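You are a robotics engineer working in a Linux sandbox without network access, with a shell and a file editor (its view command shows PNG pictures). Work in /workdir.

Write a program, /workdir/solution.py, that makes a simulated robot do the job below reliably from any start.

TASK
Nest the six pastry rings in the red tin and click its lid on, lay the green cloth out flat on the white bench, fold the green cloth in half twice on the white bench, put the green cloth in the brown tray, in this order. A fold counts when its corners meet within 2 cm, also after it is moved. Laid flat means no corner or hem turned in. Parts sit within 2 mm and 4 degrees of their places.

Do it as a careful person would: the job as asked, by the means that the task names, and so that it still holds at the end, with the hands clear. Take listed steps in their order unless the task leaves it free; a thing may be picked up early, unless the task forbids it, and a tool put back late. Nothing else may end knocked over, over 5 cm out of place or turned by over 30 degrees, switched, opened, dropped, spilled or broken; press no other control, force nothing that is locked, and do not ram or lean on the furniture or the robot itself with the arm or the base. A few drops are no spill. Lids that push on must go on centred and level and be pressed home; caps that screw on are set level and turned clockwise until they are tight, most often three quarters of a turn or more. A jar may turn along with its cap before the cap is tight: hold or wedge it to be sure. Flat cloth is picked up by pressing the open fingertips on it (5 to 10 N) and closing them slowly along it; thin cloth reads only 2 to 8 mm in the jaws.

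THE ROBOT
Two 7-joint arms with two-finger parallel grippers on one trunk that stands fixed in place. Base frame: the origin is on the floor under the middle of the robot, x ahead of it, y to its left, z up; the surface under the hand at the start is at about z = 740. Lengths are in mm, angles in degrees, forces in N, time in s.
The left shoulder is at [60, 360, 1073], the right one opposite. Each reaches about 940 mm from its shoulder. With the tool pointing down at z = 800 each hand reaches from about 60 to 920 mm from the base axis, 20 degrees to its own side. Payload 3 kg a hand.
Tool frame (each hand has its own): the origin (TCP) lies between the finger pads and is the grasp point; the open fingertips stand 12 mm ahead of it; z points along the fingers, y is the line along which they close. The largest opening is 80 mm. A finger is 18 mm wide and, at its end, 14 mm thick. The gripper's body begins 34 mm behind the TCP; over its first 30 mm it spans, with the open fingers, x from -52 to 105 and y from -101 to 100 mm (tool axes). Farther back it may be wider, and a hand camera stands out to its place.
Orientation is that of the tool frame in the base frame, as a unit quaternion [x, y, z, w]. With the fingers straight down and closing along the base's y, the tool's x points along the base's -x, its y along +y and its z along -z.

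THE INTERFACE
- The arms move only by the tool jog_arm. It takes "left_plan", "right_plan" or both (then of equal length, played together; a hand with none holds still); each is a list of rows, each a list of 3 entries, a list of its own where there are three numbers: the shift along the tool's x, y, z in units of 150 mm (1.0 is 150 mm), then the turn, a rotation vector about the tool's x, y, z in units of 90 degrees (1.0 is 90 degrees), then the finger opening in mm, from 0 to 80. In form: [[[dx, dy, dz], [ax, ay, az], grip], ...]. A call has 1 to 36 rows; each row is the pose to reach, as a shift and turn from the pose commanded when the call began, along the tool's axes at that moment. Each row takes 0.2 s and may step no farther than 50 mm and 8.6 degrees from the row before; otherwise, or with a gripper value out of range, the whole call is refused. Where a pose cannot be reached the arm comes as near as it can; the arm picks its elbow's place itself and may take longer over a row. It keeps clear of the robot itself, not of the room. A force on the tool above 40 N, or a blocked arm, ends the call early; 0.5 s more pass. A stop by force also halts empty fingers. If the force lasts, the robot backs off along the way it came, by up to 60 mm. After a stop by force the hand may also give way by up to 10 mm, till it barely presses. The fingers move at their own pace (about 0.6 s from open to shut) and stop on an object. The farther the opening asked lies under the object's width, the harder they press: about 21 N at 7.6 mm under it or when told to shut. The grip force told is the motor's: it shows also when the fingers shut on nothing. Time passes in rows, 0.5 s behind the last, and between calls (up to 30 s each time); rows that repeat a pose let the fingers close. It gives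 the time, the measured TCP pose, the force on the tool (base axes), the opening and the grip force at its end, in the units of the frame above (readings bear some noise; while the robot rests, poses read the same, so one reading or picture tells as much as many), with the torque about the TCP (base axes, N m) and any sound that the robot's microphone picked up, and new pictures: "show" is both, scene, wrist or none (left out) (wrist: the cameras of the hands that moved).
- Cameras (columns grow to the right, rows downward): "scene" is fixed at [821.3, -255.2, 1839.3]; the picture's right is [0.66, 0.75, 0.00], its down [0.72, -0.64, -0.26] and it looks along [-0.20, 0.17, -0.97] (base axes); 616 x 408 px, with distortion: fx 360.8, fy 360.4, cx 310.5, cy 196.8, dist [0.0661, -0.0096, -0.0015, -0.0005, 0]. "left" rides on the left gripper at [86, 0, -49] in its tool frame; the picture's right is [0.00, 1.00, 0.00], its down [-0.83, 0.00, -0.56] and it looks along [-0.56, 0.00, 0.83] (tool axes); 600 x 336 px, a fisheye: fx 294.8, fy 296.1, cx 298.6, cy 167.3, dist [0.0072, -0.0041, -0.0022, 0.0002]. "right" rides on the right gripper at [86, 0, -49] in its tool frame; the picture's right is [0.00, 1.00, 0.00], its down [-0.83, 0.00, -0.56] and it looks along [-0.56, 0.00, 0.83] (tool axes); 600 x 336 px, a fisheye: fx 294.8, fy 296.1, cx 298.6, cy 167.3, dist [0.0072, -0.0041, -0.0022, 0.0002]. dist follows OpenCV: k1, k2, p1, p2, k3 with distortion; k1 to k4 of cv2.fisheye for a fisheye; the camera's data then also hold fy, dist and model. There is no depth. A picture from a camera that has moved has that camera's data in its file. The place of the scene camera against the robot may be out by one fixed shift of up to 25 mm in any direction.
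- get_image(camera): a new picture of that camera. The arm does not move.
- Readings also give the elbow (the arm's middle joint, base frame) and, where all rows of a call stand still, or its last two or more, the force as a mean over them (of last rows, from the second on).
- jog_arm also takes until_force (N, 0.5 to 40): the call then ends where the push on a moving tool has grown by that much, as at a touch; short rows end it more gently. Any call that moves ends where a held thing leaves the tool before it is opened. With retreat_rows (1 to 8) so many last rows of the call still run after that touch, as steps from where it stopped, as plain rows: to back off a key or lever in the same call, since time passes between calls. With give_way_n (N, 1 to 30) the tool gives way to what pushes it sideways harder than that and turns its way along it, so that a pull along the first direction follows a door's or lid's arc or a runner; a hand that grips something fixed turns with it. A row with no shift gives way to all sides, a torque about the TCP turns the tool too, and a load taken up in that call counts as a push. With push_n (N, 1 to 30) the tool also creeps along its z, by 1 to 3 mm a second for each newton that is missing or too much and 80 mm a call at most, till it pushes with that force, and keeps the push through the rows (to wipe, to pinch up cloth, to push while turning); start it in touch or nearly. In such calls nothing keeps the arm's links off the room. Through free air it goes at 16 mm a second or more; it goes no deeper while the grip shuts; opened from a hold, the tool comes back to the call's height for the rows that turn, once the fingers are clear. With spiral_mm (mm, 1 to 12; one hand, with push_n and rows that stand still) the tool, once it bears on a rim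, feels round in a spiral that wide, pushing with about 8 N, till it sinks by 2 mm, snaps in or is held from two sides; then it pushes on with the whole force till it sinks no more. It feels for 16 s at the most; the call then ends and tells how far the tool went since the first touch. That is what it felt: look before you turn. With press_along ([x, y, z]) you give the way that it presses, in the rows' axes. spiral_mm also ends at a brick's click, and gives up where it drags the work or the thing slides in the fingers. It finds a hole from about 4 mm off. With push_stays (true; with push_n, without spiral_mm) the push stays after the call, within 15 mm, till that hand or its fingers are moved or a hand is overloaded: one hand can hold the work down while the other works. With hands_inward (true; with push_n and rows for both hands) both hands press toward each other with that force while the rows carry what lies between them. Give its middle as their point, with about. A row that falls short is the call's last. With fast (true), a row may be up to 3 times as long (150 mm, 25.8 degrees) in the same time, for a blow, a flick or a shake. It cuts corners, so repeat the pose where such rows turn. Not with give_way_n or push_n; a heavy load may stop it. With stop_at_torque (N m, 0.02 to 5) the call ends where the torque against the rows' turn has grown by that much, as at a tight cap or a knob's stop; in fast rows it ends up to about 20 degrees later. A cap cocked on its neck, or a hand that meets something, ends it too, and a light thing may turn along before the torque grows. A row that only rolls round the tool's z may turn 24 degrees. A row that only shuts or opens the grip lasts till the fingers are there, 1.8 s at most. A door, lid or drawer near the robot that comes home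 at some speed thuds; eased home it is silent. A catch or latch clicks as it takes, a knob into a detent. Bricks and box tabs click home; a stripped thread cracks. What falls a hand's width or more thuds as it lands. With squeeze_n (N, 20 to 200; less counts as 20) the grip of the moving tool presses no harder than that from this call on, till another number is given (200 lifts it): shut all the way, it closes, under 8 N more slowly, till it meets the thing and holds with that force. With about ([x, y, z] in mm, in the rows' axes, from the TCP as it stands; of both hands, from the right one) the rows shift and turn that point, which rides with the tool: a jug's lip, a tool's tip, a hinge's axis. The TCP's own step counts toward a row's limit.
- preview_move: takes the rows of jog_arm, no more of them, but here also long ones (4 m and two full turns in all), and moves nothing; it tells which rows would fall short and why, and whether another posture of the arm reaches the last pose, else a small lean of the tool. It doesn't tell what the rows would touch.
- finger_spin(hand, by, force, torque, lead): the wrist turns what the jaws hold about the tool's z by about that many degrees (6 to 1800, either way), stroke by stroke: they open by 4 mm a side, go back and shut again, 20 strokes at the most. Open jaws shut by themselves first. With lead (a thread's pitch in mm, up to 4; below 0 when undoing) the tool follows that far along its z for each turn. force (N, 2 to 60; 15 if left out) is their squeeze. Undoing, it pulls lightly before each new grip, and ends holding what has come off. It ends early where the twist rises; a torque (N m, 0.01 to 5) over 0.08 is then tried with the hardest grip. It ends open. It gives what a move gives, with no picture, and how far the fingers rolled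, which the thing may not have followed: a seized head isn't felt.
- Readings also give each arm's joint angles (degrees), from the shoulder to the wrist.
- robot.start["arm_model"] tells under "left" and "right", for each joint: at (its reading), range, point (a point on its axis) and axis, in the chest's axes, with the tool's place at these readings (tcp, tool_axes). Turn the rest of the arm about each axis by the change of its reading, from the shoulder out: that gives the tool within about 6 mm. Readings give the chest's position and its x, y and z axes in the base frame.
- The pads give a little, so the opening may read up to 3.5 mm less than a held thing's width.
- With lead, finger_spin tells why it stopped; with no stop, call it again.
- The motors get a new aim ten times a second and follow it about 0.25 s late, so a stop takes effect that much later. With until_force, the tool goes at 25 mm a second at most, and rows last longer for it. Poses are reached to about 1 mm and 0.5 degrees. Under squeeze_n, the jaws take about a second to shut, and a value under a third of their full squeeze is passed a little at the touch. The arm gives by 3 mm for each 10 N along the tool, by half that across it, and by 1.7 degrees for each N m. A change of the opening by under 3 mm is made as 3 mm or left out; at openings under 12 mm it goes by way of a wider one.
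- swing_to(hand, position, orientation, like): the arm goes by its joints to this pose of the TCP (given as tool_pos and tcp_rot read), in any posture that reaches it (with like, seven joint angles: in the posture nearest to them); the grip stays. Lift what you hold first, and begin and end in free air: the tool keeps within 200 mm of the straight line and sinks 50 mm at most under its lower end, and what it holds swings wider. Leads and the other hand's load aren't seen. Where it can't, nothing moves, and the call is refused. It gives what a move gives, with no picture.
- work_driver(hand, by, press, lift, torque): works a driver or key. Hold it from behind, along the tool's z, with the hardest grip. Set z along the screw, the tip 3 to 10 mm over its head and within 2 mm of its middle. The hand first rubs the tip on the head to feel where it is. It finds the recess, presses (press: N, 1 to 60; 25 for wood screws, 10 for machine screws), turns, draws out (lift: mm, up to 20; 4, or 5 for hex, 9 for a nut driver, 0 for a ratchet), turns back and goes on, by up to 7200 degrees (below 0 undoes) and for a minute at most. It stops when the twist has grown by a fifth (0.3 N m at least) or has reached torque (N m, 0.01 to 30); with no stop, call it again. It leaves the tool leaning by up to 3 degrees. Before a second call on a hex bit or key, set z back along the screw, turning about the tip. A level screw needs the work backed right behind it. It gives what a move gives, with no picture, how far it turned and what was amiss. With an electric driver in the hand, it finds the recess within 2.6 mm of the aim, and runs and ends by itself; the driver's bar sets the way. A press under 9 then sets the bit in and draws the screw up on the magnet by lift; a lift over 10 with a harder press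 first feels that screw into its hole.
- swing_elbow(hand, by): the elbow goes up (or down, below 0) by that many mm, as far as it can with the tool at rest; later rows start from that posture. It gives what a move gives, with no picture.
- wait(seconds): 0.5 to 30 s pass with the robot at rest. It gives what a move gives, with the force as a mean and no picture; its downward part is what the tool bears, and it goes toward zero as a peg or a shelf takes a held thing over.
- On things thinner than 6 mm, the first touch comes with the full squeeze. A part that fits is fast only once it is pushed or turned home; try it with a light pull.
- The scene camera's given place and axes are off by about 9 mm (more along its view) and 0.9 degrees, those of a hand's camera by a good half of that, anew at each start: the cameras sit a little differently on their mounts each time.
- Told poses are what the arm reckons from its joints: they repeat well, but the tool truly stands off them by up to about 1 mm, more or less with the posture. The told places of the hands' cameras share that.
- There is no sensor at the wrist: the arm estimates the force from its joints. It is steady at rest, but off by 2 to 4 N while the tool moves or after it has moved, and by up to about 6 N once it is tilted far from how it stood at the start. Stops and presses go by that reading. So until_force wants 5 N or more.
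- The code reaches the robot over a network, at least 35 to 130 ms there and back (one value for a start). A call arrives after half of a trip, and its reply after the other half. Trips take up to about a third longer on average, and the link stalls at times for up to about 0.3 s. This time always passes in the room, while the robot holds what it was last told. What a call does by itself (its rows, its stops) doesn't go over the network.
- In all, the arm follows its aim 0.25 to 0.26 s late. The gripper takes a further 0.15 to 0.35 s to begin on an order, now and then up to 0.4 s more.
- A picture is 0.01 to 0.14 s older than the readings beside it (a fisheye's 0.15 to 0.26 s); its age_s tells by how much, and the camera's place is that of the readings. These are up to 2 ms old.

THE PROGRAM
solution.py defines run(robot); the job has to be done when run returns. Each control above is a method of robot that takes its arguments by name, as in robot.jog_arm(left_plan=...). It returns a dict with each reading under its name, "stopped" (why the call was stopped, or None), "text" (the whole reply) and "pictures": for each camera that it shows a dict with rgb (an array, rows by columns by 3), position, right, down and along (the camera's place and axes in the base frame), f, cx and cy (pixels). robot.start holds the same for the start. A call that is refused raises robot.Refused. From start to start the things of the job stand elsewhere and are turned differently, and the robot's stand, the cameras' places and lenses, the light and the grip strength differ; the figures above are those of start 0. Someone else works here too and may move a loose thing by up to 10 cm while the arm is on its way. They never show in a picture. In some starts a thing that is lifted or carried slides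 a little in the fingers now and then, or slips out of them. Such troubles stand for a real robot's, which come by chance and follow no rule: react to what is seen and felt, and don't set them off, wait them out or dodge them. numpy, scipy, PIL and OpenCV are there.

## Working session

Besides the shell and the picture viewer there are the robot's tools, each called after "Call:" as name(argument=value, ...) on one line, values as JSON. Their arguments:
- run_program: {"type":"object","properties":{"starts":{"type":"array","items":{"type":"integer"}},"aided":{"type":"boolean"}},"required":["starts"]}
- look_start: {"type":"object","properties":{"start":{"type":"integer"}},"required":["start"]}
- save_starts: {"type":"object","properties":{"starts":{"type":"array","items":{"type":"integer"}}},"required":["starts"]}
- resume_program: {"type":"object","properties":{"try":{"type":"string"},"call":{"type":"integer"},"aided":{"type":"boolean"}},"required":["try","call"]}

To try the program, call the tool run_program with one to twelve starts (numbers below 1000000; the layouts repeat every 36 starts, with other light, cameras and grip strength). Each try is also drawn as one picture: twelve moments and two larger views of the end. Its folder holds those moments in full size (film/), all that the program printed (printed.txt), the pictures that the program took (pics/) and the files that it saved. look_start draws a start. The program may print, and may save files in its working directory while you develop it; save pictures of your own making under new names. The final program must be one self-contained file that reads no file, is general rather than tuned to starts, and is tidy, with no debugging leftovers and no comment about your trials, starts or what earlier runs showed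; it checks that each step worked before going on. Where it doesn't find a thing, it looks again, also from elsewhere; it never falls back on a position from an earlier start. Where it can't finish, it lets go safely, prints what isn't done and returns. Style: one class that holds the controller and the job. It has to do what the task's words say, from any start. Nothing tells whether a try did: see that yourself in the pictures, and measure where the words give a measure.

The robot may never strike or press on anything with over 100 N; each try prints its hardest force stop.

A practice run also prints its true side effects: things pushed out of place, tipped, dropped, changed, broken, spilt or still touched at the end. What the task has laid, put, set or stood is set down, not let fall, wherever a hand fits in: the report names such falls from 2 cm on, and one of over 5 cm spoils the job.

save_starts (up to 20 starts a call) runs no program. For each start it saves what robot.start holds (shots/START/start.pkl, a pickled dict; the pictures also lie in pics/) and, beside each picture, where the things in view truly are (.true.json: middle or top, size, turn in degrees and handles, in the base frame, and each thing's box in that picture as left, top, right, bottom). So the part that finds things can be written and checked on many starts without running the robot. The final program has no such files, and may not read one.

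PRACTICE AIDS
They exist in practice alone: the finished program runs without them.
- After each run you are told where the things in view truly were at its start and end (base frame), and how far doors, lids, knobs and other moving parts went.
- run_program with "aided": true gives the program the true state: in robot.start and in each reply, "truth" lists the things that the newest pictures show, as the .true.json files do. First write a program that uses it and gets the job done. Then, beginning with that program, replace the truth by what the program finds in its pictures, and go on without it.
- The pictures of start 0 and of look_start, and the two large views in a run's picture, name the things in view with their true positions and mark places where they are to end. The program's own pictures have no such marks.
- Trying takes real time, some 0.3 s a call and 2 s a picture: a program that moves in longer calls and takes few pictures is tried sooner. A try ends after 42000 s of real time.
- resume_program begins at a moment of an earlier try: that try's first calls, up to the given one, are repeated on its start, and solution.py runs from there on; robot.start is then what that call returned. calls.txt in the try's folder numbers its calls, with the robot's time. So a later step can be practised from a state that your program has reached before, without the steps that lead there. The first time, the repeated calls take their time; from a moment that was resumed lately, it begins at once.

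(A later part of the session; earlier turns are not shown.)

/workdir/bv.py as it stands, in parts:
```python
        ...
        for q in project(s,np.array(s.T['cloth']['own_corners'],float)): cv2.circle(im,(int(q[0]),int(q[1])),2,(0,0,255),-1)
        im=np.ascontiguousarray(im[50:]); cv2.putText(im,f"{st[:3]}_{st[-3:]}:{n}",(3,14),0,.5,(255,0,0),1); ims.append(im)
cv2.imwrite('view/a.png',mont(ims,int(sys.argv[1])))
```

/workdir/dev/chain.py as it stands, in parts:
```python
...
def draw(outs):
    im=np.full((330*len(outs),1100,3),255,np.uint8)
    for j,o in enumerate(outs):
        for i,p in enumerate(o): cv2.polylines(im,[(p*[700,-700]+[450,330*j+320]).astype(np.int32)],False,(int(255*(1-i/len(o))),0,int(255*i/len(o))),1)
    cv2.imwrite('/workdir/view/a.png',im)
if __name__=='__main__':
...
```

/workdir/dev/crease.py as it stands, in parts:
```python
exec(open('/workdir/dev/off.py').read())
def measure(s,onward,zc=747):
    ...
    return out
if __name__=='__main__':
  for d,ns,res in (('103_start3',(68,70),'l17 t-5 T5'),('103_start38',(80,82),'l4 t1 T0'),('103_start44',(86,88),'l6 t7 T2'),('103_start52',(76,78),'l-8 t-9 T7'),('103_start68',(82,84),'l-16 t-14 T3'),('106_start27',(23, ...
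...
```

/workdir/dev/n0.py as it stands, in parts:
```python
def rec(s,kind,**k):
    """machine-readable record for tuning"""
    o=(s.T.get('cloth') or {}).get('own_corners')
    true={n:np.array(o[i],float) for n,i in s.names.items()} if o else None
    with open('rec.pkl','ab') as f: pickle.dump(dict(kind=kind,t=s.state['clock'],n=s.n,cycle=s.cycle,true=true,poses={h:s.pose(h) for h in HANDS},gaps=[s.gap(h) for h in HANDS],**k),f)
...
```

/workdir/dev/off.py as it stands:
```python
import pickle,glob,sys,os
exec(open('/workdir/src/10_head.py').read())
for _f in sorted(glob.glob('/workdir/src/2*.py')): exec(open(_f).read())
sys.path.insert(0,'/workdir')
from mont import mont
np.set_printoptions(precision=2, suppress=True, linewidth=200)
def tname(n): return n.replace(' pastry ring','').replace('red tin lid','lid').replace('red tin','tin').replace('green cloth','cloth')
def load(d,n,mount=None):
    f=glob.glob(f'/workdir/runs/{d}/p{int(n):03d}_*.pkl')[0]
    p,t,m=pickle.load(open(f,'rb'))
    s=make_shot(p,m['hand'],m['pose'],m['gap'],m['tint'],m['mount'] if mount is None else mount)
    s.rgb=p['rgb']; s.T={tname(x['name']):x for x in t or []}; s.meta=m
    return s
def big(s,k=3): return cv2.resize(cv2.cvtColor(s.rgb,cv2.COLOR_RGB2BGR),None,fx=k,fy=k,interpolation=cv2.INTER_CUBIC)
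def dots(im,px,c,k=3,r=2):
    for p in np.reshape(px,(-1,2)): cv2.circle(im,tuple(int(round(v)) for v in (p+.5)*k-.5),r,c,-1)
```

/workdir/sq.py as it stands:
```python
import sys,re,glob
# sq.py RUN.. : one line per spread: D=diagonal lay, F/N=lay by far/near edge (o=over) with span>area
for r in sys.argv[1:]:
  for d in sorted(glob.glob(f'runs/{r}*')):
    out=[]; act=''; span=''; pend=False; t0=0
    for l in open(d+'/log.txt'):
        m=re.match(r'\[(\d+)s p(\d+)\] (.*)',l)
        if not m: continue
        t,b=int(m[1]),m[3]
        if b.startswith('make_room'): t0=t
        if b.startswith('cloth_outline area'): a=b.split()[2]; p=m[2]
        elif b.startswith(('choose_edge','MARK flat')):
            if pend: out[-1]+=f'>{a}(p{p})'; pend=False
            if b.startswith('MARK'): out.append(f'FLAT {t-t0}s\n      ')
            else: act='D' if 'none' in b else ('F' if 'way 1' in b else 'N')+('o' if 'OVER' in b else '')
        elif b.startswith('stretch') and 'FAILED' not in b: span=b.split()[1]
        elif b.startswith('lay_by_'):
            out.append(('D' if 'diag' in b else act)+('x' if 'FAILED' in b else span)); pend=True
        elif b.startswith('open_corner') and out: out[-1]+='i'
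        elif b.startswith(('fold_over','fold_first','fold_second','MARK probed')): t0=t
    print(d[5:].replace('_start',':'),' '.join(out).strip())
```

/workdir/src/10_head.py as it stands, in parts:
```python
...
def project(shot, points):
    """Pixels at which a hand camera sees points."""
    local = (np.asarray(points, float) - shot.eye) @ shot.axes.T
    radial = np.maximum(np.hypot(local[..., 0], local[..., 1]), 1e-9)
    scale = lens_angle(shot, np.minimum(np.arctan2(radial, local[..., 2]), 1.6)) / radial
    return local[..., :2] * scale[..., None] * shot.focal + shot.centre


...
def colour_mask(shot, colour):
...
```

Call:
run_program(starts=[180,181,183,186,187,188,190,192,193,195,197,199], aided=true)

```text
start 180: the program ran to its end; ended at 1497 s after 738 calls; force stops 0; side effects: none; picture: runs/123_start180/film.png
truly, at the start (base frame, mm): red tin middle [758.0, 290.0, 750.0], turned 90.0 degrees; purple pastry ring middle [674.0, 141.0, 755.0], turned -95.0 degrees; green pastry ring middle [565.0, 266.0, 755.0], turned -78.0 degrees; yellow pastry ring middle [674.0, 215.0, 755.0], turned -176.0 degrees; orange pastry ring middle [638.0, 368.0, 755.0], turned 144.0 degrees; pink pastry ring middle [596.0, 96.0, 755.0], turned -117.0 degrees; teal pastry ring middle [813.0, 147.0, 755.0], turned 23.0 degrees; red tin lid middle [882.0, 378.0, 764.0], turned 97.0 degrees; green cloth middle [783.0, -54.0, 759.0], its own corners [[732.0, 77.0, 741.0], [824.0, 4.0, 741.0], [826.0, -106.0, 766.0], [685.0, -155.0, 741.0]], 25% lying open; white bench top [810.0, -10.0, 740.0], turned -90.0 degrees; shift tray top [670.0, -410.0, 744.0], turned -90.0 degrees; brown tray middle [670.0, -410.0, 755.0], turned -90.0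 degrees
truly, at the end (base frame, mm): red tin middle [731.0, 544.0, 750.0], turned 90.0 degrees; red tin lid middle [731.0, 544.0, 774.0], turned -121.0 degrees; green cloth middle [662.0, 58.0, 742.0], its own corners [[835.0, 301.0, 748.0], [496.0, 289.0, 754.0], [503.0, -202.0, 747.0], [842.0, -152.0, 741.0]], 93% lying open; white bench top [810.0, -10.0, 740.0], turned -90.0 degrees; shift tray top [670.0, -410.0, 744.0], turned -90.0 degrees; brown tray middle [670.0, -410.0, 755.0], turned -90.0 degrees
RuntimeError: dev time limit

start 181: the program ran to its end; ended at 1393 s after 729 calls; force stops 1, the hardest at 40 N; side effects: none; picture: runs/123_start181/film.png
truly, at the start (base frame, mm): red tin middle [543.0, 410.0, 750.0], turned 8.0 degrees; purple pastry ring middle [760.0, 409.0, 755.0], turned 100.0 degrees; green pastry ring middle [421.0, 362.0, 755.0], turned 22.0 degrees; yellow pastry ring middle [361.0, 105.0, 755.0], turned 134.0 degrees; orange pastry ring middle [459.0, 464.0, 755.0], turned -160.0 degrees; pink pastry ring middle [665.0, 227.0, 755.0], turned -110.0 degrees; teal pastry ring middle [630.0, 283.0, 755.0], turned -17.0 degrees; red tin lid middle [593.0, 184.0, 764.0], turned 89.0 degrees; green cloth middle [646.0, -40.0, 761.0], its own corners [[577.0, 75.0, 741.0], [681.0, 11.0, 741.0], [690.0, -53.0, 761.0], [586.0, -133.0, 741.0]], 22% lying open; shift tray top [520.0, -410.0, 744.0], turned -90.0 degrees; brown tray middle [520.0, -410.0, 755.0], turned -90.0 degrees
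truly, at the end (base frame, mm): red tin middle [543.0, 411.0, 750.0], turned 8.0 degrees; red tin lid middle [543.0, 411.0, 774.0], turned 113.0 degrees; green cloth middle [527.0, -405.0, 748.0], its own corners [[651.0, -332.0, 758.0], [651.0, -332.0, 750.0], [651.0, -333.0, 751.0], [646.0, -313.0, 745.0]], 27% lying open; white bench top [660.0, -10.0, 740.0], turned -90.0 degrees; shift tray top [521.0, -410.0, 744.0], turned -90.0 degrees; brown tray middle [521.0, -410.0, 755.0], turned -90.0 degrees
end [[5,-19,18],[5,-19,10],[5,-20,11],[0,0,5]] at [ 646. -313.] nn 20 all 24 top 22

start 183: the program ran to its end; ended at 1514 s after 715 calls; force stops 1, the hardest at 52 N; side effects: none; picture: runs/123_start183/film.png
truly, at the start (base frame, mm): red tin middle [410.0, 461.0, 750.0], turned -104.0 degrees; purple pastry ring middle [531.0, 240.0, 755.0], turned -14.0 degrees; green pastry ring middle [450.0, 291.0, 755.0], turned -79.0 degrees; yellow pastry ring middle [682.0, 117.0, 755.0], turned 57.0 degrees; orange pastry ring middle [556.0, 416.0, 755.0], turned -167.0 degrees; pink pastry ring middle [541.0, 111.0, 755.0], turned -13.0 degrees; teal pastry ring middle [413.0, 180.0, 755.0], turned -114.0 degrees; red tin lid middle [680.0, 442.0, 764.0], turned -102.0 degrees; green cloth middle [624.0, -99.0, 760.0], its own corners [[585.0, 38.0, 741.0], [671.0, -35.0, 741.0], [664.0, -166.0, 780.0], [544.0, -212.0, 741.0]], 30% lying open; white bench top [660.0, -60.0, 740.0], turned -90.0 degrees; shift tray top [520.0, -460.0, 744.0], turned -90.0 degrees
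truly, at the end (base frame, mm): red tin middle [730.0, 493.0, 750.0], turned -104.0 degrees; red tin lid middle [730.0, 493.0, 774.0], turned -93.0 degrees; green cloth middle [598.0, 82.0, 742.0], its own corners [[766.0, 336.0, 741.0], [448.0, 287.0, 756.0], [425.0, -166.0, 746.0], [773.0, -154.0, 741.0]], 97% lying open; white bench top [660.0, -60.0, 740.0], turned -90.0 degrees; shift tray top [520.0, -460.0, 744.0], turned -90.0 degrees; brown tray middle [520.0, -460.0, 755.0], turned -90.0 degrees
RuntimeError: dev time limit

start 186: the program ran to its end; ended at 1212 s after 614 calls; force stops 1, the hardest at 54 N; side effects: none; picture: runs/123_start186/film.png
truly, at the start (base frame, mm): red tin middle [672.0, 134.0, 750.0], turned -134.0 degrees; purple pastry ring middle [611.0, 544.0, 755.0], turned -5.0 degrees; green pastry ring middle [472.0, 236.0, 755.0], turned -32.0 degrees; yellow pastry ring middle [631.0, 272.0, 755.0], turned 177.0 degrees; orange pastry ring middle [777.0, 387.0, 755.0], turned -29.0 degrees; pink pastry ring middle [488.0, 307.0, 755.0], turned 127.0 degrees; teal pastry ring middle [574.0, 192.0, 755.0], turned 37.0 degrees; red tin lid middle [449.0, 451.0, 764.0], turned 127.0 degrees; green cloth middle [611.0, -49.0, 761.0], its own corners [[536.0, 66.0, 741.0], [646.0, 12.0, 741.0], [668.0, -40.0, 770.0], [602.0, -146.0, 772.0]], 21% lying open; white bench top [710.0, -10.0, 740.0], turned -90.0 degrees; shift tray top [570.0, -410.0, 744.0], turned -90.0 degrees; brown tray middle [570.0, -410.0, 755.0], turned -90.0 degrees
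truly, at the end (base frame, mm): red tin middle [673.0, 135.0, 750.0], turned -135.0 degrees; red tin lid middle [673.0, 135.0, 774.0], turned 92.0 degrees; green cloth middle [581.0, -412.0, 748.0], its own corners [[689.0, -341.0, 749.0], [713.0, -336.0, 746.0], [712.0, -323.0, 745.0], [705.0, -344.0, 749.0]], 27% lying open; white bench top [710.0, -10.0, 740.0], turned -90.0 degrees; shift tray top [570.0, -410.0, 744.0], turned -90.0 degrees; brown tray middle [570.0, -410.0, 755.0], turned -90.0 degrees
end [[-23,-18,9],[1,-13,6],[0,0,5],[-7,-21,9]] at [ 712. -323.] nn 16 all 29 top 21

start 187: the program ran to its end; ended at 1463 s after 683 calls; force stops 1, the hardest at 40 N; side effects: none; picture: runs/123_start187/film.png
truly, at the start (base frame, mm): red tin middle [467.0, 439.0, 750.0], turned -100.0 degrees; purple pastry ring middle [671.0, 264.0, 755.0], turned -150.0 degrees; green pastry ring middle [576.0, 282.0, 755.0], turned -144.0 degrees; yellow pastry ring middle [625.0, 416.0, 755.0], turned 69.0 degrees; orange pastry ring middle [705.0, 96.0, 755.0], turned -164.0 degrees; pink pastry ring middle [576.0, 138.0, 755.0], turned -168.0 degrees; teal pastry ring middle [650.0, 33.0, 755.0], turned -154.0 degrees; red tin lid middle [809.0, 28.0, 764.0], turned 109.0 degrees; green cloth middle [728.0, -131.0, 760.0], its own corners [[640.0, -26.0, 741.0], [753.0, -60.0, 741.0], [776.0, -117.0, 766.0], [741.0, -221.0, 761.0]], 23% lying open; white bench top [760.0, -110.0, 740.0], turned -90.0 degrees; shift tray top [620.0, -510.0, 744.0], turned -90.0 degrees; brown tray middle [620.0, -510.0, 755.0], turned -90.0 degrees
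truly, at the end (base frame, mm): red tin middle [731.0, 441.0, 750.0], turned -100.0 degrees; red tin lid middle [731.0, 441.0, 774.0], turned -65.0 degrees; green cloth middle [643.0, 39.0, 743.0], its own corners [[460.0, -203.0, 742.0], [811.0, -197.0, 746.0], [807.0, 286.0, 750.0], [519.0, 280.0, 762.0]], 88% lying open; white bench top [760.0, -110.0, 740.0], turned -90.0 degrees; shift tray top [620.0, -510.0, 744.0], turned -90.0 degrees; brown tray middle [620.0, -510.0, 755.0], turned -90.0 degrees
RuntimeError: dev time limit

start 188: the program ran to its end; ended at 1466 s after 727 calls; force stops 1, the hardest at 40 N; side effects: none; picture: runs/123_start188/film.png
truly, at the start (base frame, mm): red tin middle [446.0, 350.0, 750.0], turned -89.0 degrees; purple pastry ring middle [483.0, 218.0, 755.0], turned -175.0 degrees; green pastry ring middle [335.0, 204.0, 755.0], turned -122.0 degrees; yellow pastry ring middle [364.0, 282.0, 755.0], turned -171.0 degrees; orange pastry ring middle [395.0, 98.0, 755.0], turned 82.0 degrees; pink pastry ring middle [564.0, -20.0, 755.0], turned 43.0 degrees; teal pastry ring middle [269.0, -36.0, 755.0], turned 161.0 degrees; red tin lid middle [586.0, 234.0, 764.0], turned -155.0 degrees; green cloth middle [456.0, -120.0, 761.0], its own corners [[361.0, -23.0, 741.0], [478.0, -52.0, 741.0], [509.0, -163.0, 788.0], [399.0, -263.0, 747.0]], 26% lying open; white bench top [560.0, -110.0, 740.0], turned -90.0 degrees; shift tray top [420.0, -510.0, 744.0], turned -90.0 degrees; brown tray middle [420.0, -510.0, 755.0], turned -90.0 degrees
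truly, at the end (base frame, mm): red tin middle [730.0, 443.0, 750.0], turned -89.0 degrees; red tin lid middle [730.0, 443.0, 774.0], turned -133.0 degrees; green cloth middle [435.0, 4.0, 745.0], its own corners [[592.0, 93.0, 750.0], [310.0, 258.0, 741.0], [634.0, -47.0, 745.0], [394.0, -269.0, 741.0]], 55% lying open; white bench top [560.0, -110.0, 740.0], turned -90.0 degrees; shift tray top [420.0, -510.0, 744.0], turned -90.0 degrees; brown tray middle [420.0, -510.0, 755.0], turned -90.0 degrees
RuntimeError: dev time limit

start 190: the program ran to its end; ended at 1539 s after 697 calls; force stops 1, the hardest at 46 N; side effects: none; picture: runs/123_start190/film.png
truly, at the start (base frame, mm): red tin middle [551.0, 470.0, 750.0], turned -122.0 degrees; purple pastry ring middle [628.0, 270.0, 755.0], turned -3.0 degrees; green pastry ring middle [460.0, 323.0, 755.0], turned -12.0 degrees; yellow pastry ring middle [695.0, 429.0, 755.0], turned -149.0 degrees; orange pastry ring middle [437.0, 407.0, 755.0], turned 13.0 degrees; pink pastry ring middle [432.0, 206.0, 755.0], turned -92.0 degrees; teal pastry ring middle [380.0, 103.0, 755.0], turned -109.0 degrees; red tin lid middle [745.0, 139.0, 764.0], turned 72.0 degrees; green cloth middle [676.0, -127.0, 759.0], its own corners [[654.0, 5.0, 741.0], [734.0, -82.0, 741.0], [723.0, -146.0, 759.0], [554.0, -208.0, 743.0]], 24% lying open; white bench top [710.0, -60.0, 740.0], turned -90.0 degrees; shift tray top [570.0, -460.0, 744.0], turned -90.0 degrees
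truly, at the end (base frame, mm): red tin middle [730.0, 494.0, 750.0], turned -122.0 degrees; red tin lid middle [730.0, 494.0, 774.0], turned 103.0 degrees; green cloth middle [517.0, 77.0, 745.0], its own corners [[456.0, -213.0, 748.0], [702.0, -83.0, 745.0], [529.0, 318.0, 766.0], [609.0, 231.0, 750.0]], 55% lying open; white bench top [710.0, -60.0, 740.0], turned -90.0 degrees; shift tray top [570.0, -460.0, 744.0], turned -90.0 degrees; brown tray middle [570.0, -460.0, 755.0], turned -90.0 degrees
RuntimeError: dev time limit

start 192: the program ran to its end; ended at 1388 s after 712 calls; force stops 0; side effects: none; picture: runs/123_start192/film.png
truly, at the start (base frame, mm): red tin middle [760.0, 219.0, 750.0], turned -159.0 degrees; purple pastry ring middle [662.0, 475.0, 755.0], turned 49.0 degrees; green pastry ring middle [549.0, 276.0, 755.0], turned 69.0 degrees; yellow pastry ring middle [877.0, 364.0, 755.0], turned -26.0 degrees; orange pastry ring middle [509.0, 458.0, 755.0], turned -147.0 degrees; pink pastry ring middle [561.0, 95.0, 755.0], turned 130.0 degrees; teal pastry ring middle [578.0, 406.0, 755.0], turned -73.0 degrees; red tin lid middle [685.0, 334.0, 764.0], turned 172.0 degrees; green cloth middle [697.0, -86.0, 759.0], its own corners [[593.0, -6.0, 741.0], [703.0, -15.0, 741.0], [768.0, -100.0, 754.0], [697.0, -205.0, 741.0]], 26% lying open; white bench top [760.0, -10.0, 740.0], turned -90.0 degrees; shift tray top [620.0, -410.0, 744.0], turned -90.0 degrees; brown tray middle [620.0, -410.0, 755.0], turned -90.0 degrees
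truly, at the end (base frame, mm): red tin middle [762.0, 220.0, 750.0], turned -159.0 degrees; red tin lid middle [762.0, 220.0, 774.0], turned 163.0 degrees; green cloth middle [631.0, -402.0, 748.0], its own corners [[751.0, -325.0, 749.0], [754.0, -320.0, 752.0], [758.0, -325.0, 757.0], [753.0, -322.0, 748.0]], 26% lying open; white bench top [760.0, -10.0, 740.0], turned -90.0 degrees; shift tray top [621.0, -410.0, 744.0], turned -90.0 degrees; brown tray middle [621.0, -410.0, 755.0], turned -90.0 degrees
end [[-2,-3,9],[1,2,12],[5,-3,17],[0,0,8]] at [ 753. -322.] nn 8 all 11 top 22

start 193: the program ran to its end; ended at 1463 s after 668 calls; force stops 3, the hardest at 62 N; side effects: none; picture: runs/123_start193/film.png
truly, at the start (base frame, mm): red tin middle [552.0, 267.0, 750.0], turned -86.0 degrees; purple pastry ring middle [359.0, 139.0, 755.0], turned 85.0 degrees; green pastry ring middle [378.0, 453.0, 755.0], turned -133.0 degrees; yellow pastry ring middle [385.0, 217.0, 755.0], turned -120.0 degrees; orange pastry ring middle [421.0, 323.0, 755.0], turned -135.0 degrees; pink pastry ring middle [271.0, 297.0, 755.0], turned -45.0 degrees; teal pastry ring middle [390.0, 37.0, 755.0], turned -25.0 degrees; red tin lid middle [582.0, 120.0, 764.0], turned -158.0 degrees; green cloth middle [523.0, -53.0, 763.0], its own corners [[457.0, 52.0, 741.0], [571.0, 1.0, 741.0], [593.0, -65.0, 772.0], [444.0, -88.0, 796.0]], 20% lying open; white bench top [610.0, -60.0, 740.0], turned -90.0 degrees; shift tray top [470.0, -460.0, 744.0], turned -90.0 degrees; brown tray middle [470.0, -460.0, 755.0], turned -90.0 degrees
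truly, at the end (base frame, mm): red tin middle [730.0, 493.0, 750.0], turned -86.0 degrees; red tin lid middle [730.0, 493.0, 774.0], turned -145.0 degrees; green cloth middle [473.0, 64.0, 745.0], its own corners [[442.0, 332.0, 741.0], [599.0, 155.0, 741.0], [432.0, -243.0, 754.0], [636.0, -45.0, 741.0]], 52% lying open; white bench top [610.0, -60.0, 740.0], turned -90.0 degrees; shift tray top [470.0, -460.0, 744.0], turned -90.0 degrees; brown tray middle [470.0, -460.0, 755.0], turned -90.0 degrees
RuntimeError: dev time limit

start 195: the program ran to its end; ended at 1625 s after 782 calls; force stops 1, the hardest at 52 N; side effects: none; picture: runs/123_start195/film.png
truly, at the start (base frame, mm): red tin middle [717.0, 61.0, 750.0], turned 152.0 degrees; purple pastry ring middle [536.0, 80.0, 755.0], turned -14.0 degrees; green pastry ring middle [472.0, 219.0, 755.0], turned -96.0 degrees; yellow pastry ring middle [711.0, 278.0, 755.0], turned 52.0 degrees; orange pastry ring middle [563.0, 301.0, 755.0], turned -107.0 degrees; pink pastry ring middle [423.0, -26.0, 755.0], turned -73.0 degrees; teal pastry ring middle [396.0, 114.0, 755.0], turned -160.0 degrees; red tin lid middle [426.0, 412.0, 764.0], turned 113.0 degrees; green cloth middle [608.0, -131.0, 759.0], its own corners [[577.0, 5.0, 741.0], [658.0, -74.0, 741.0], [642.0, -168.0, 766.0], [517.0, -236.0, 741.0]], 25% lying open; white bench top [660.0, -110.0, 740.0], turned -90.0 degrees; shift tray top [520.0, -510.0, 744.0], turned -90.0 degrees; brown tray middle [520.0, -510.0, 755.0], turned -90.0 degrees
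truly, at the end (base frame, mm): red tin middle [730.0, 442.0, 750.0], turned 152.0 degrees; red tin lid middle [730.0, 442.0, 774.0], turned 80.0 degrees; green cloth middle [497.0, -15.0, 746.0], its own corners [[669.0, -104.0, 743.0], [480.0, -280.0, 743.0], [674.0, 117.0, 747.0], [386.0, 249.0, 754.0]], 52% lying open; white bench top [660.0, -110.0, 740.0], turned -90.0 degrees; shift tray top [520.0, -510.0, 744.0], turned -90.0 degrees; brown tray middle [520.0, -510.0, 755.0], turned -90.0 degrees
RuntimeError: dev time limit

start 197: the program ran to its end; ended at 1474 s after 690 calls; force stops 1, the hardest at 49 N; side effects: none; picture: runs/123_start197/film.png
truly, at the start (base frame, mm): red tin middle [662.0, 167.0, 750.0], turned 34.0 degrees; purple pastry ring middle [465.0, 347.0, 755.0], turned 125.0 degrees; green pastry ring middle [414.0, 252.0, 755.0], turned -157.0 degrees; yellow pastry ring middle [532.0, 232.0, 755.0], turned -66.0 degrees; orange pastry ring middle [385.0, 436.0, 755.0], turned -105.0 degrees; pink pastry ring middle [367.0, 183.0, 755.0], turned -168.0 degrees; teal pastry ring middle [654.0, 372.0, 755.0], turned 36.0 degrees; red tin lid middle [815.0, 284.0, 764.0], turned 55.0 degrees; green cloth middle [546.0, -71.0, 763.0], its own corners [[466.0, 26.0, 741.0], [587.0, -7.0, 741.0], [623.0, -44.0, 758.0], [479.0, -134.0, 741.0]], 22% lying open; white bench top [660.0, -10.0, 740.0], turned -90.0 degrees; shift tray top [520.0, -410.0, 744.0], turned -90.0 degrees; brown tray middle [520.0, -410.0, 755.0], turned -90.0 degrees
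truly, at the end (base frame, mm): red tin middle [731.0, 541.0, 750.0], turned 34.0 degrees; red tin lid middle [731.0, 541.0, 774.0], turned 43.0 degrees; green cloth middle [596.0, 86.0, 742.0], its own corners [[763.0, -162.0, 741.0], [435.0, -140.0, 741.0], [434.0, 338.0, 747.0], [781.0, 314.0, 746.0]], 96% lying open; white bench top [660.0, -10.0, 740.0], turned -90.0 degrees; shift tray top [520.0, -410.0, 744.0], turned -90.0 degrees; brown tray middle [520.0, -410.0, 755.0], turned -90.0 degrees
RuntimeError: dev time limit

start 199: the program ran to its end; ended at 1456 s after 714 calls; force stops 1, the hardest at 59 N; side effects: none; picture: runs/123_start199/film.png
truly, at the start (base frame, mm): red tin middle [635.0, 121.0, 750.0], turned -3.0 degrees; purple pastry ring middle [477.0, 257.0, 755.0], turned -156.0 degrees; green pastry ring middle [480.0, 409.0, 755.0], turned 57.0 degrees; yellow pastry ring middle [826.0, 195.0, 755.0], turned 147.0 degrees; orange pastry ring middle [686.0, 433.0, 755.0], turned -130.0 degrees; pink pastry ring middle [692.0, 329.0, 755.0], turned 147.0 degrees; teal pastry ring middle [556.0, 186.0, 755.0], turned 33.0 degrees; red tin lid middle [613.0, 294.0, 764.0], turned -9.0 degrees; green cloth middle [563.0, -111.0, 760.0], its own corners [[504.0, 6.0, 741.0], [612.0, -52.0, 741.0], [669.0, -84.0, 741.0], [541.0, -208.0, 741.0]], 22% lying open; white bench top [710.0, -60.0, 740.0], turned -90.0 degrees; shift tray top [570.0, -460.0, 744.0], turned -90.0 degrees; brown tray middle [570.0, -460.0, 755.0], turned -90.0 degrees
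truly, at the end (base frame, mm): red tin middle [730.0, 491.0, 750.0], turned -3.0 degrees; red tin lid middle [730.0, 491.0, 774.0], turned -29.0 degrees; green cloth middle [593.0, 101.0, 742.0], its own corners [[406.0, -137.0, 742.0], [760.0, -142.0, 750.0], [765.0, 349.0, 742.0], [425.0, 324.0, 741.0]], 95% lying open; white bench top [710.0, -60.0, 740.0], turned -90.0 degrees; shift tray top [570.0, -460.0, 744.0], turned -90.0 degrees; brown tray middle [570.0, -460.0, 755.0], turned -90.0 degrees
RuntimeError: dev time limit
```

```bash
cd /workdir; cp -r src dev/src_123; python3 sq.py 123 | cut -c1-300; for d in runs/123_*; do echo "== ${d##*t}"; grep "MARK" $d/log.txt | grep -v "inspect -\?1 1 \|MARK tin\|flat own" | sed -e 's/MARK //' | cut -c1-150; done
```

```text
123:180 D564>93(p51) F431>166(p57) N432>173(p60) FLAT 253s
       D565>81(p91) F411>158(p97) N390>164(p100) D565>93(p103) F428ii>168(p111) FLAT 535s
       D565>97(p141) F371
123:181 D544>92(p65) F407>150(p71) N325>138(p74) D566>96(p77) F432ii>156(p84) Fo412>135(p87) F414i>169(p93) FLAT 740s
123:183 D563>100(p49) F399>168(p55) FLAT 205s
       D498>89(p90) Fx>88(p95) Fx>89(p100) Fx D566>98(p110) F395ii>169(p117) N431i>173(p121) No432>147(p125) N410
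123:186 D527>88(p51) F408>136(p57) N353>146(p60) D526>91(p64) F406>163(p70) N430>168(p73) FLAT 586s
123:187 D541>93(p54) F430>168(p59) FLAT 187s
       Dx>44(p102) D537>85(p107) F406>145(p112) N368>148(p115) D519>100(p119) Fx D494>81(p125) F430
123:188 D524>95(p67) D563>81(p72) F375>150(p78) N431i>170(p84) FLAT 396s
       Dx>33(p128) Dx D563
123:190 D521>93(p51) F366>142(p57) N353>144(p60) D561>91(p64) F370>141(p70) N346>141(p73) D564>94(p76) F418>147(p82) N328>146(p85) F387>153(p89) D564>94(p92) F409>146(p98) N336>144(p101) D487
123:192 D564>100(p55) F430>168(p61) FLAT 224s
       D515>99(p104) F432>136(p109) N378>162(p112) F429>171(p115) FLAT 359s
123:193 D509>101(p56) D564>80(p61) F388>150(p67) N346>145(p70) D565>96(p73) F379>129(p79) N361>146(p82) D524>96(p85) F359>134(p91) N353>156(p94) D539
123:195 D539>93(p52) F430i>168(p60) N431>168(p63) FLAT 315s
       D564>98(p111) F406i>156(p119) N432>168(p122) F432>167(p126) FLAT 555s
       D562
123:197 D564>100(p49) F430>161(p55) N432>168(p58) FLAT 257s
       D565>95(p104) F429>153(p110) N350>154(p113) F387i>158(p118) D516>101(p122) F410
123:199 Dx>39(p51) D565>96(p54) F431>166(p60) FLAT 221s
       D564>99(p106) F431>170(p112) FLAT 319s
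       D565>80(p143) F406>157(p149) N431
== 180
[645s p79] fold1 L[469,116,1] T-L[17,-13,8] l[824,107,1] t-l[-38,4,17] nn 42 top 29
[664s p83] inspect 1 2 est 29 P 0.10 true 23 xy 21 err [[-2,1,2],[0,-3,-2]]
[674s p86] inspect -1 2 est 47 P 0.00 true 42 xy 38 err [[-48,11,0],[33,1,-10]]
[674s p86] REDO apart
[1274s p130] fold1 L[503,74,7] T-L[-2,-4,-1] l[854,107,6] t-l[-4,-9,0] nn 10 top 14
[1294s p134] inspect 1 2 est 10 P 0.99 true 5 xy 4 err [[4,3,-4],[-1,3,2]]
[1309s p137] inspect -1 2 est 13 P 0.99 true 10 xy 10 err [[-5,-8,-4],[2,10,1]]
[1309s p137] REDO the cloth is out of reach
== 181
[1188s p112] fold1 L[430,113,8] T-L[2,4,1] l[784,126,2] t-l[-8,-14,19] nn 25 top 21
[1206s p116] inspect 1 2 est 7 P 1.00 true 5 xy 4 err [[5,4,-5],[1,1,-1]]
[1216s p119] inspect -1 2 est 14 P 0.97 true 25 xy 16 err [[1,-3,0],[7,5,-13]]
[1279s p128] fold2 L[428,111,4] T[2,3,1] t[-16,7,-3] l[-1,8,9] all 19 top 19
[1298s p132] inspect 1 4 est 24 P 0.19 true 19 xy 18 err [[6,7,-2],[-3,5,-1],[0,0,4],[0,0,-3]]
[1356s p138] stowed L[655,-182,9] T[1,0,2] t[-19,-6,-4] l[-1,-1,9] all 23 top 23
[1393s p143] end [[5,-19,18],[5,-19,10],[5,-20,11],[0,0,5]] at [ 646. -313.] nn 20 all 24 top 22
== 183
[592s p74] fold1 L[471,136,10] T-L[11,-18,3] l[818,128,1] t-l[-1,-3,16] nn 21 top 30
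[612s p78] inspect 1 2 est 28 P 0.41 true 21 xy 21 err [[-4,-9,-8],[0,22,-8]]
[622s p81] inspect -1 2 est 15 P 0.84 true 16 xy 3 err [[-5,-6,1],[3,6,-7]]
[622s p81] REDO apart
== 186
[992s p92] fold1 L[417,126,2] T-L[-11,5,3] l[763,116,17] t-l[-15,14,2] nn 21 top 19
[1011s p96] inspect 1 2 est 14 P 0.94 true 12 xy 12 err [[0,2,0],[0,2,1]]
[1020s p99] inspect -1 2 est 21 P 0.45 true 21 xy 21 err [[2,3,-14],[8,-3,-4]]
[1086s p108] fold2 L[410,130,1] T[-12,3,0] t[7,4,4] l[-2,-19,3] all 25 top 20
[1112s p112] inspect 1 4 est 23 P 0.01 true 25 xy 25 err [[7,1,1],[1,1,3],[-17,-8,1],[-1,4,5]]
[1168s p118] stowed L[632,-162,6] T[-13,-1,-1] t[7,-8,3] l[3,-24,3] all 28 top 23
[1211s p123] end [[-23,-18,9],[1,-13,6],[0,0,5],[-7,-21,9]] at [ 712. -323.] nn 16 all 29 top 21
== 187
[567s p78] fold1 L[454,154,1] T-L[-3,-12,21] l[804,120,1] t-l[-13,10,3] nn 24 top 22
[586s p82] inspect 1 2 est 16 P 0.96 true 24 xy 12 err [[-3,-9,1],[-2,3,-15]]
[596s p85] inspect -1 2 est 15 P 1.00 true 17 xy 16 err [[-3,4,1],[2,-3,4]]
[663s p94] fold2 L[465,150,1] T[-7,-1,0] t[-25,4,2] l[-25,-6,16] all 30 top 20
[680s p98] inspect 1 4 est 16 P 0.82 true 30 xy 26 err [[-16,-2,1],[-17,0,3],[-3,-5,3],[1,2,-6]]
[680s p98] REDO more data
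== 188
[877s p103] fold1 L[368,180,1] T-L[-3,-14,5] l[716,124,1] t-l[-6,-3,6] nn 15 top 16
[896s p107] inspect 1 2 est 14 P 1.00 true 15 xy 14 err [[1,-1,1],[1,1,0]]
[905s p110] inspect -1 2 est 7 P 1.00 true 9 xy 7 err [[0,-1,1],[3,0,-1]]
[974s p119] fold2 L[370,179,1] T[-5,-13,3] t[-9,-9,6] l[0,-11,26] all 28 top 28
[992s p123] inspect 1 4 est 19 P 0.68 true 28 xy 14 err [[1,-1,1],[-2,1,1],[2,0,0],[6,3,-12]]
[992s p123] REDO more data
== 190
== 192
[630s p80] fold1 L[480,139,3] T-L[11,-1,9] l[834,100,4] t-l[-1,3,1] nn 14 top 15
[649s p84] inspect 1 2 est 10 P 1.00 true 14 xy 11 err [[1,0,-1],[-6,1,-4]]
[660s p87] inspect -1 2 est 7 P 1.00 true 3 xy 3 err [[-4,0,-2],[0,0,1]]
[724s p96] fold2 L[479,137,2] T[6,-2,1] t[-4,1,4] l[8,1,13] all 15 top 19
[744s p100] inspect 1 4 est 15 P 0.96 true 15 xy 12 err [[4,0,0],[-3,2,2],[-1,1,1],[0,0,-4]]
[744s p100] REDO more data
[1173s p134] fold1 L[469,118,7] T-L[14,0,2] l[823,111,7] t-l[-7,-8,2] nn 14 top 13
[1198s p138] inspect 1 2 est 10 P 1.00 true 14 xy 14 err [[7,1,-5],[-14,1,-3]]
[1208s p141] inspect -1 2 est 11 P 0.99 true 11 xy 11 err [[0,0,-4],[2,1,0]]
[1273s p150] fold2 L[465,117,4] T[4,-5,0] t[-3,3,3] l[0,8,10] all 17 top 18
[1291s p154] inspect 1 4 est 19 P 0.61 true 17 xy 14 err [[12,2,-2],[-4,8,1],[-2,-2,0],[1,0,-1]]
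[1349s p160] stowed L[679,-183,9] T[3,-2,0] t[-3,1,3] l[2,6,7] all 11 top 23
[1388s p165] end [[-2,-3,9],[1,2,12],[5,-3,17],[0,0,8]] at [ 753. -322.] nn 8 all 11 top 22
== 193
== 195
[722s p82] fold1 L[426,114,9] T-L[1,-6,0] l[777,145,4] t-l[-5,-11,15] nn 19 top 19
[741s p86] inspect 1 2 est 10 P 0.99 true 6 xy 6 err [[7,1,-6],[-1,4,-1]]
[751s p89] inspect -1 2 est 11 P 0.99 true 19 xy 12 err [[0,-3,-2],[1,4,-10]]
[817s p98] fold2 L[426,119,1] T[1,-6,3] t[-4,-7,2] l[4,-7,14] all 16 top 21
[836s p102] inspect 1 4 est 17 P 0.78 true 16 xy 8 err [[8,-1,1],[-3,0,0],[1,-4,3],[0,1,-4]]
[836s p102] REDO more data
[1469s p145] fold1 L[477,116,1] T-L[0,24,0] l[814,132,5] t-l[-6,-2,3] nn 24 top 17
[1488s p149] inspect 1 2 est 105 P 0.00 true 24 xy 24 err [[-1,-72,2],[-9,-13,8]]
[1498s p152] inspect -1 2 est 16 P 0.80 true 7 xy 6 err [[3,-15,-3],[3,0,-1]]
[1498s p152] REDO apart
== 197
[640s p77] fold1 L[419,171,5] T-L[10,-9,11] l[774,139,1] t-l[-6,-9,9] nn 17 top 18
[661s p81] inspect 1 2 est 16 P 0.96 true 17 xy 13 err [[0,-1,-2],[-4,2,-4]]
[671s p84] inspect -1 2 est 11 P 1.00 true 14 xy 11 err [[-2,1,1],[0,2,-3]]
[750s p93] fold2 L[422,169,4] T[11,-4,-1] t[-33,-9,-3] l[-10,-1,1] all 44 top 26
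[770s p97] inspect 1 4 est 33 P 0.00 true 44 xy 44 err [[-3,0,-3],[-13,-2,0],[-1,0,5],[-1,-1,2]]
[770s p97] REDO more data
== 199
[655s p79] fold1 L[423,125,1] T-L[17,9,3] l[776,125,2] t-l[0,4,9] nn 19 top 17
[674s p83] inspect 1 2 est 14 P 0.88 true 19 xy 19 err [[6,6,1],[-13,-7,3]]
[683s p86] inspect -1 2 est 9 P 0.99 true 10 xy 4 err [[1,-1,1],[2,0,-1]]
[754s p95] fold2 L[424,125,1] T[14,7,3] t[1,12,2] l[18,10,15] all 25 top 20
[772s p99] inspect 1 4 est 20 P 0.51 true 25 xy 21 err [[8,7,1],[-12,-3,0],[2,1,3],[1,0,-4]]
[772s p99] REDO more data
[1160s p131] fold1 L[404,138,1] T-L[-12,-2,2] l[750,148,1] t-l[-25,11,5] nn 28 top 18
[1179s p135] inspect 1 2 est 19 P 0.57 true 12 xy 12 err [[8,2,1],[1,0,1]]
[1188s p138] inspect -1 2 est 36 P 0.05 true 28 xy 27 err [[1,-6,1],[2,-1,-1]]
[1188s p138] REDO apart
```

```bash
cd /workdir && cat > sv.py <<'EOF'
import sys
exec(open('/workdir/dev/off.py').read())
# sv.py cols RUN_startS:N,N : top-down crops with true corners (robot at the bottom)
def top(st,n,k=0.5):
    s=load(st,n); o=np.array(s.T['cloth']['own_corners'],float); c=np.array(s.T['cloth']['centre'])
    gx,gy=np.arange(-230,230,1/k),np.arange(-320,320,1/k)
    P=np.dstack([c[0]-gx[:,None]+0*gy,c[1]-gy[None]+0*gx[:,None],np.full((len(gx),len(gy)),744.)])
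    im=cv2.remap(np.ascontiguousarray(s.rgb[...,::-1]),project(s,P).astype(np.float32),None,cv2.INTER_CUBIC).astype(np.float32)
    m=colour_mask(s,'cloth')>.5; g=np.median(s.rgb[m][:,1]); im=im*125/g; im=im+1.5*(im-cv2.GaussianBlur(im,(0,0),3))
    im=np.ascontiguousarray(np.clip(im,0,255).astype(np.uint8))
    for i,q in enumerate(o): cv2.circle(im,(int((c[1]-q[1]+320)*k),int((c[0]-q[0]+230)*k)),3,(0,0,255) if q[2]>742.5 else (255,0,0),-1)
    cv2.putText(im,f"{st[-3:]}:{n}",(3,14),0,.5,(255,0,0),1); return im
if __name__=='__main__':
    ims=[top(st,n) for it in sys.argv[2:] for st,ns in [it.split(':')] for n in ns.split(',')]
    c=int(sys.argv[1])
    while len(ims)%c: ims.append(0*ims[0])
    cv2.imwrite('/workdir/view/a.png',np.vstack([np.hstack(ims[i:i+c]) for i in range(0,len(ims),c)]))
EOF
python3 sv.py 6 123_start190:51,57,60,64,70,73,76,82,85,92,98,101 123_start193:61,67,70,73,79,82,85,91,94 123_start186:51,57,60 123_start181:65,71,74 123_start187:107,112,115
```

```text
(no output)
```

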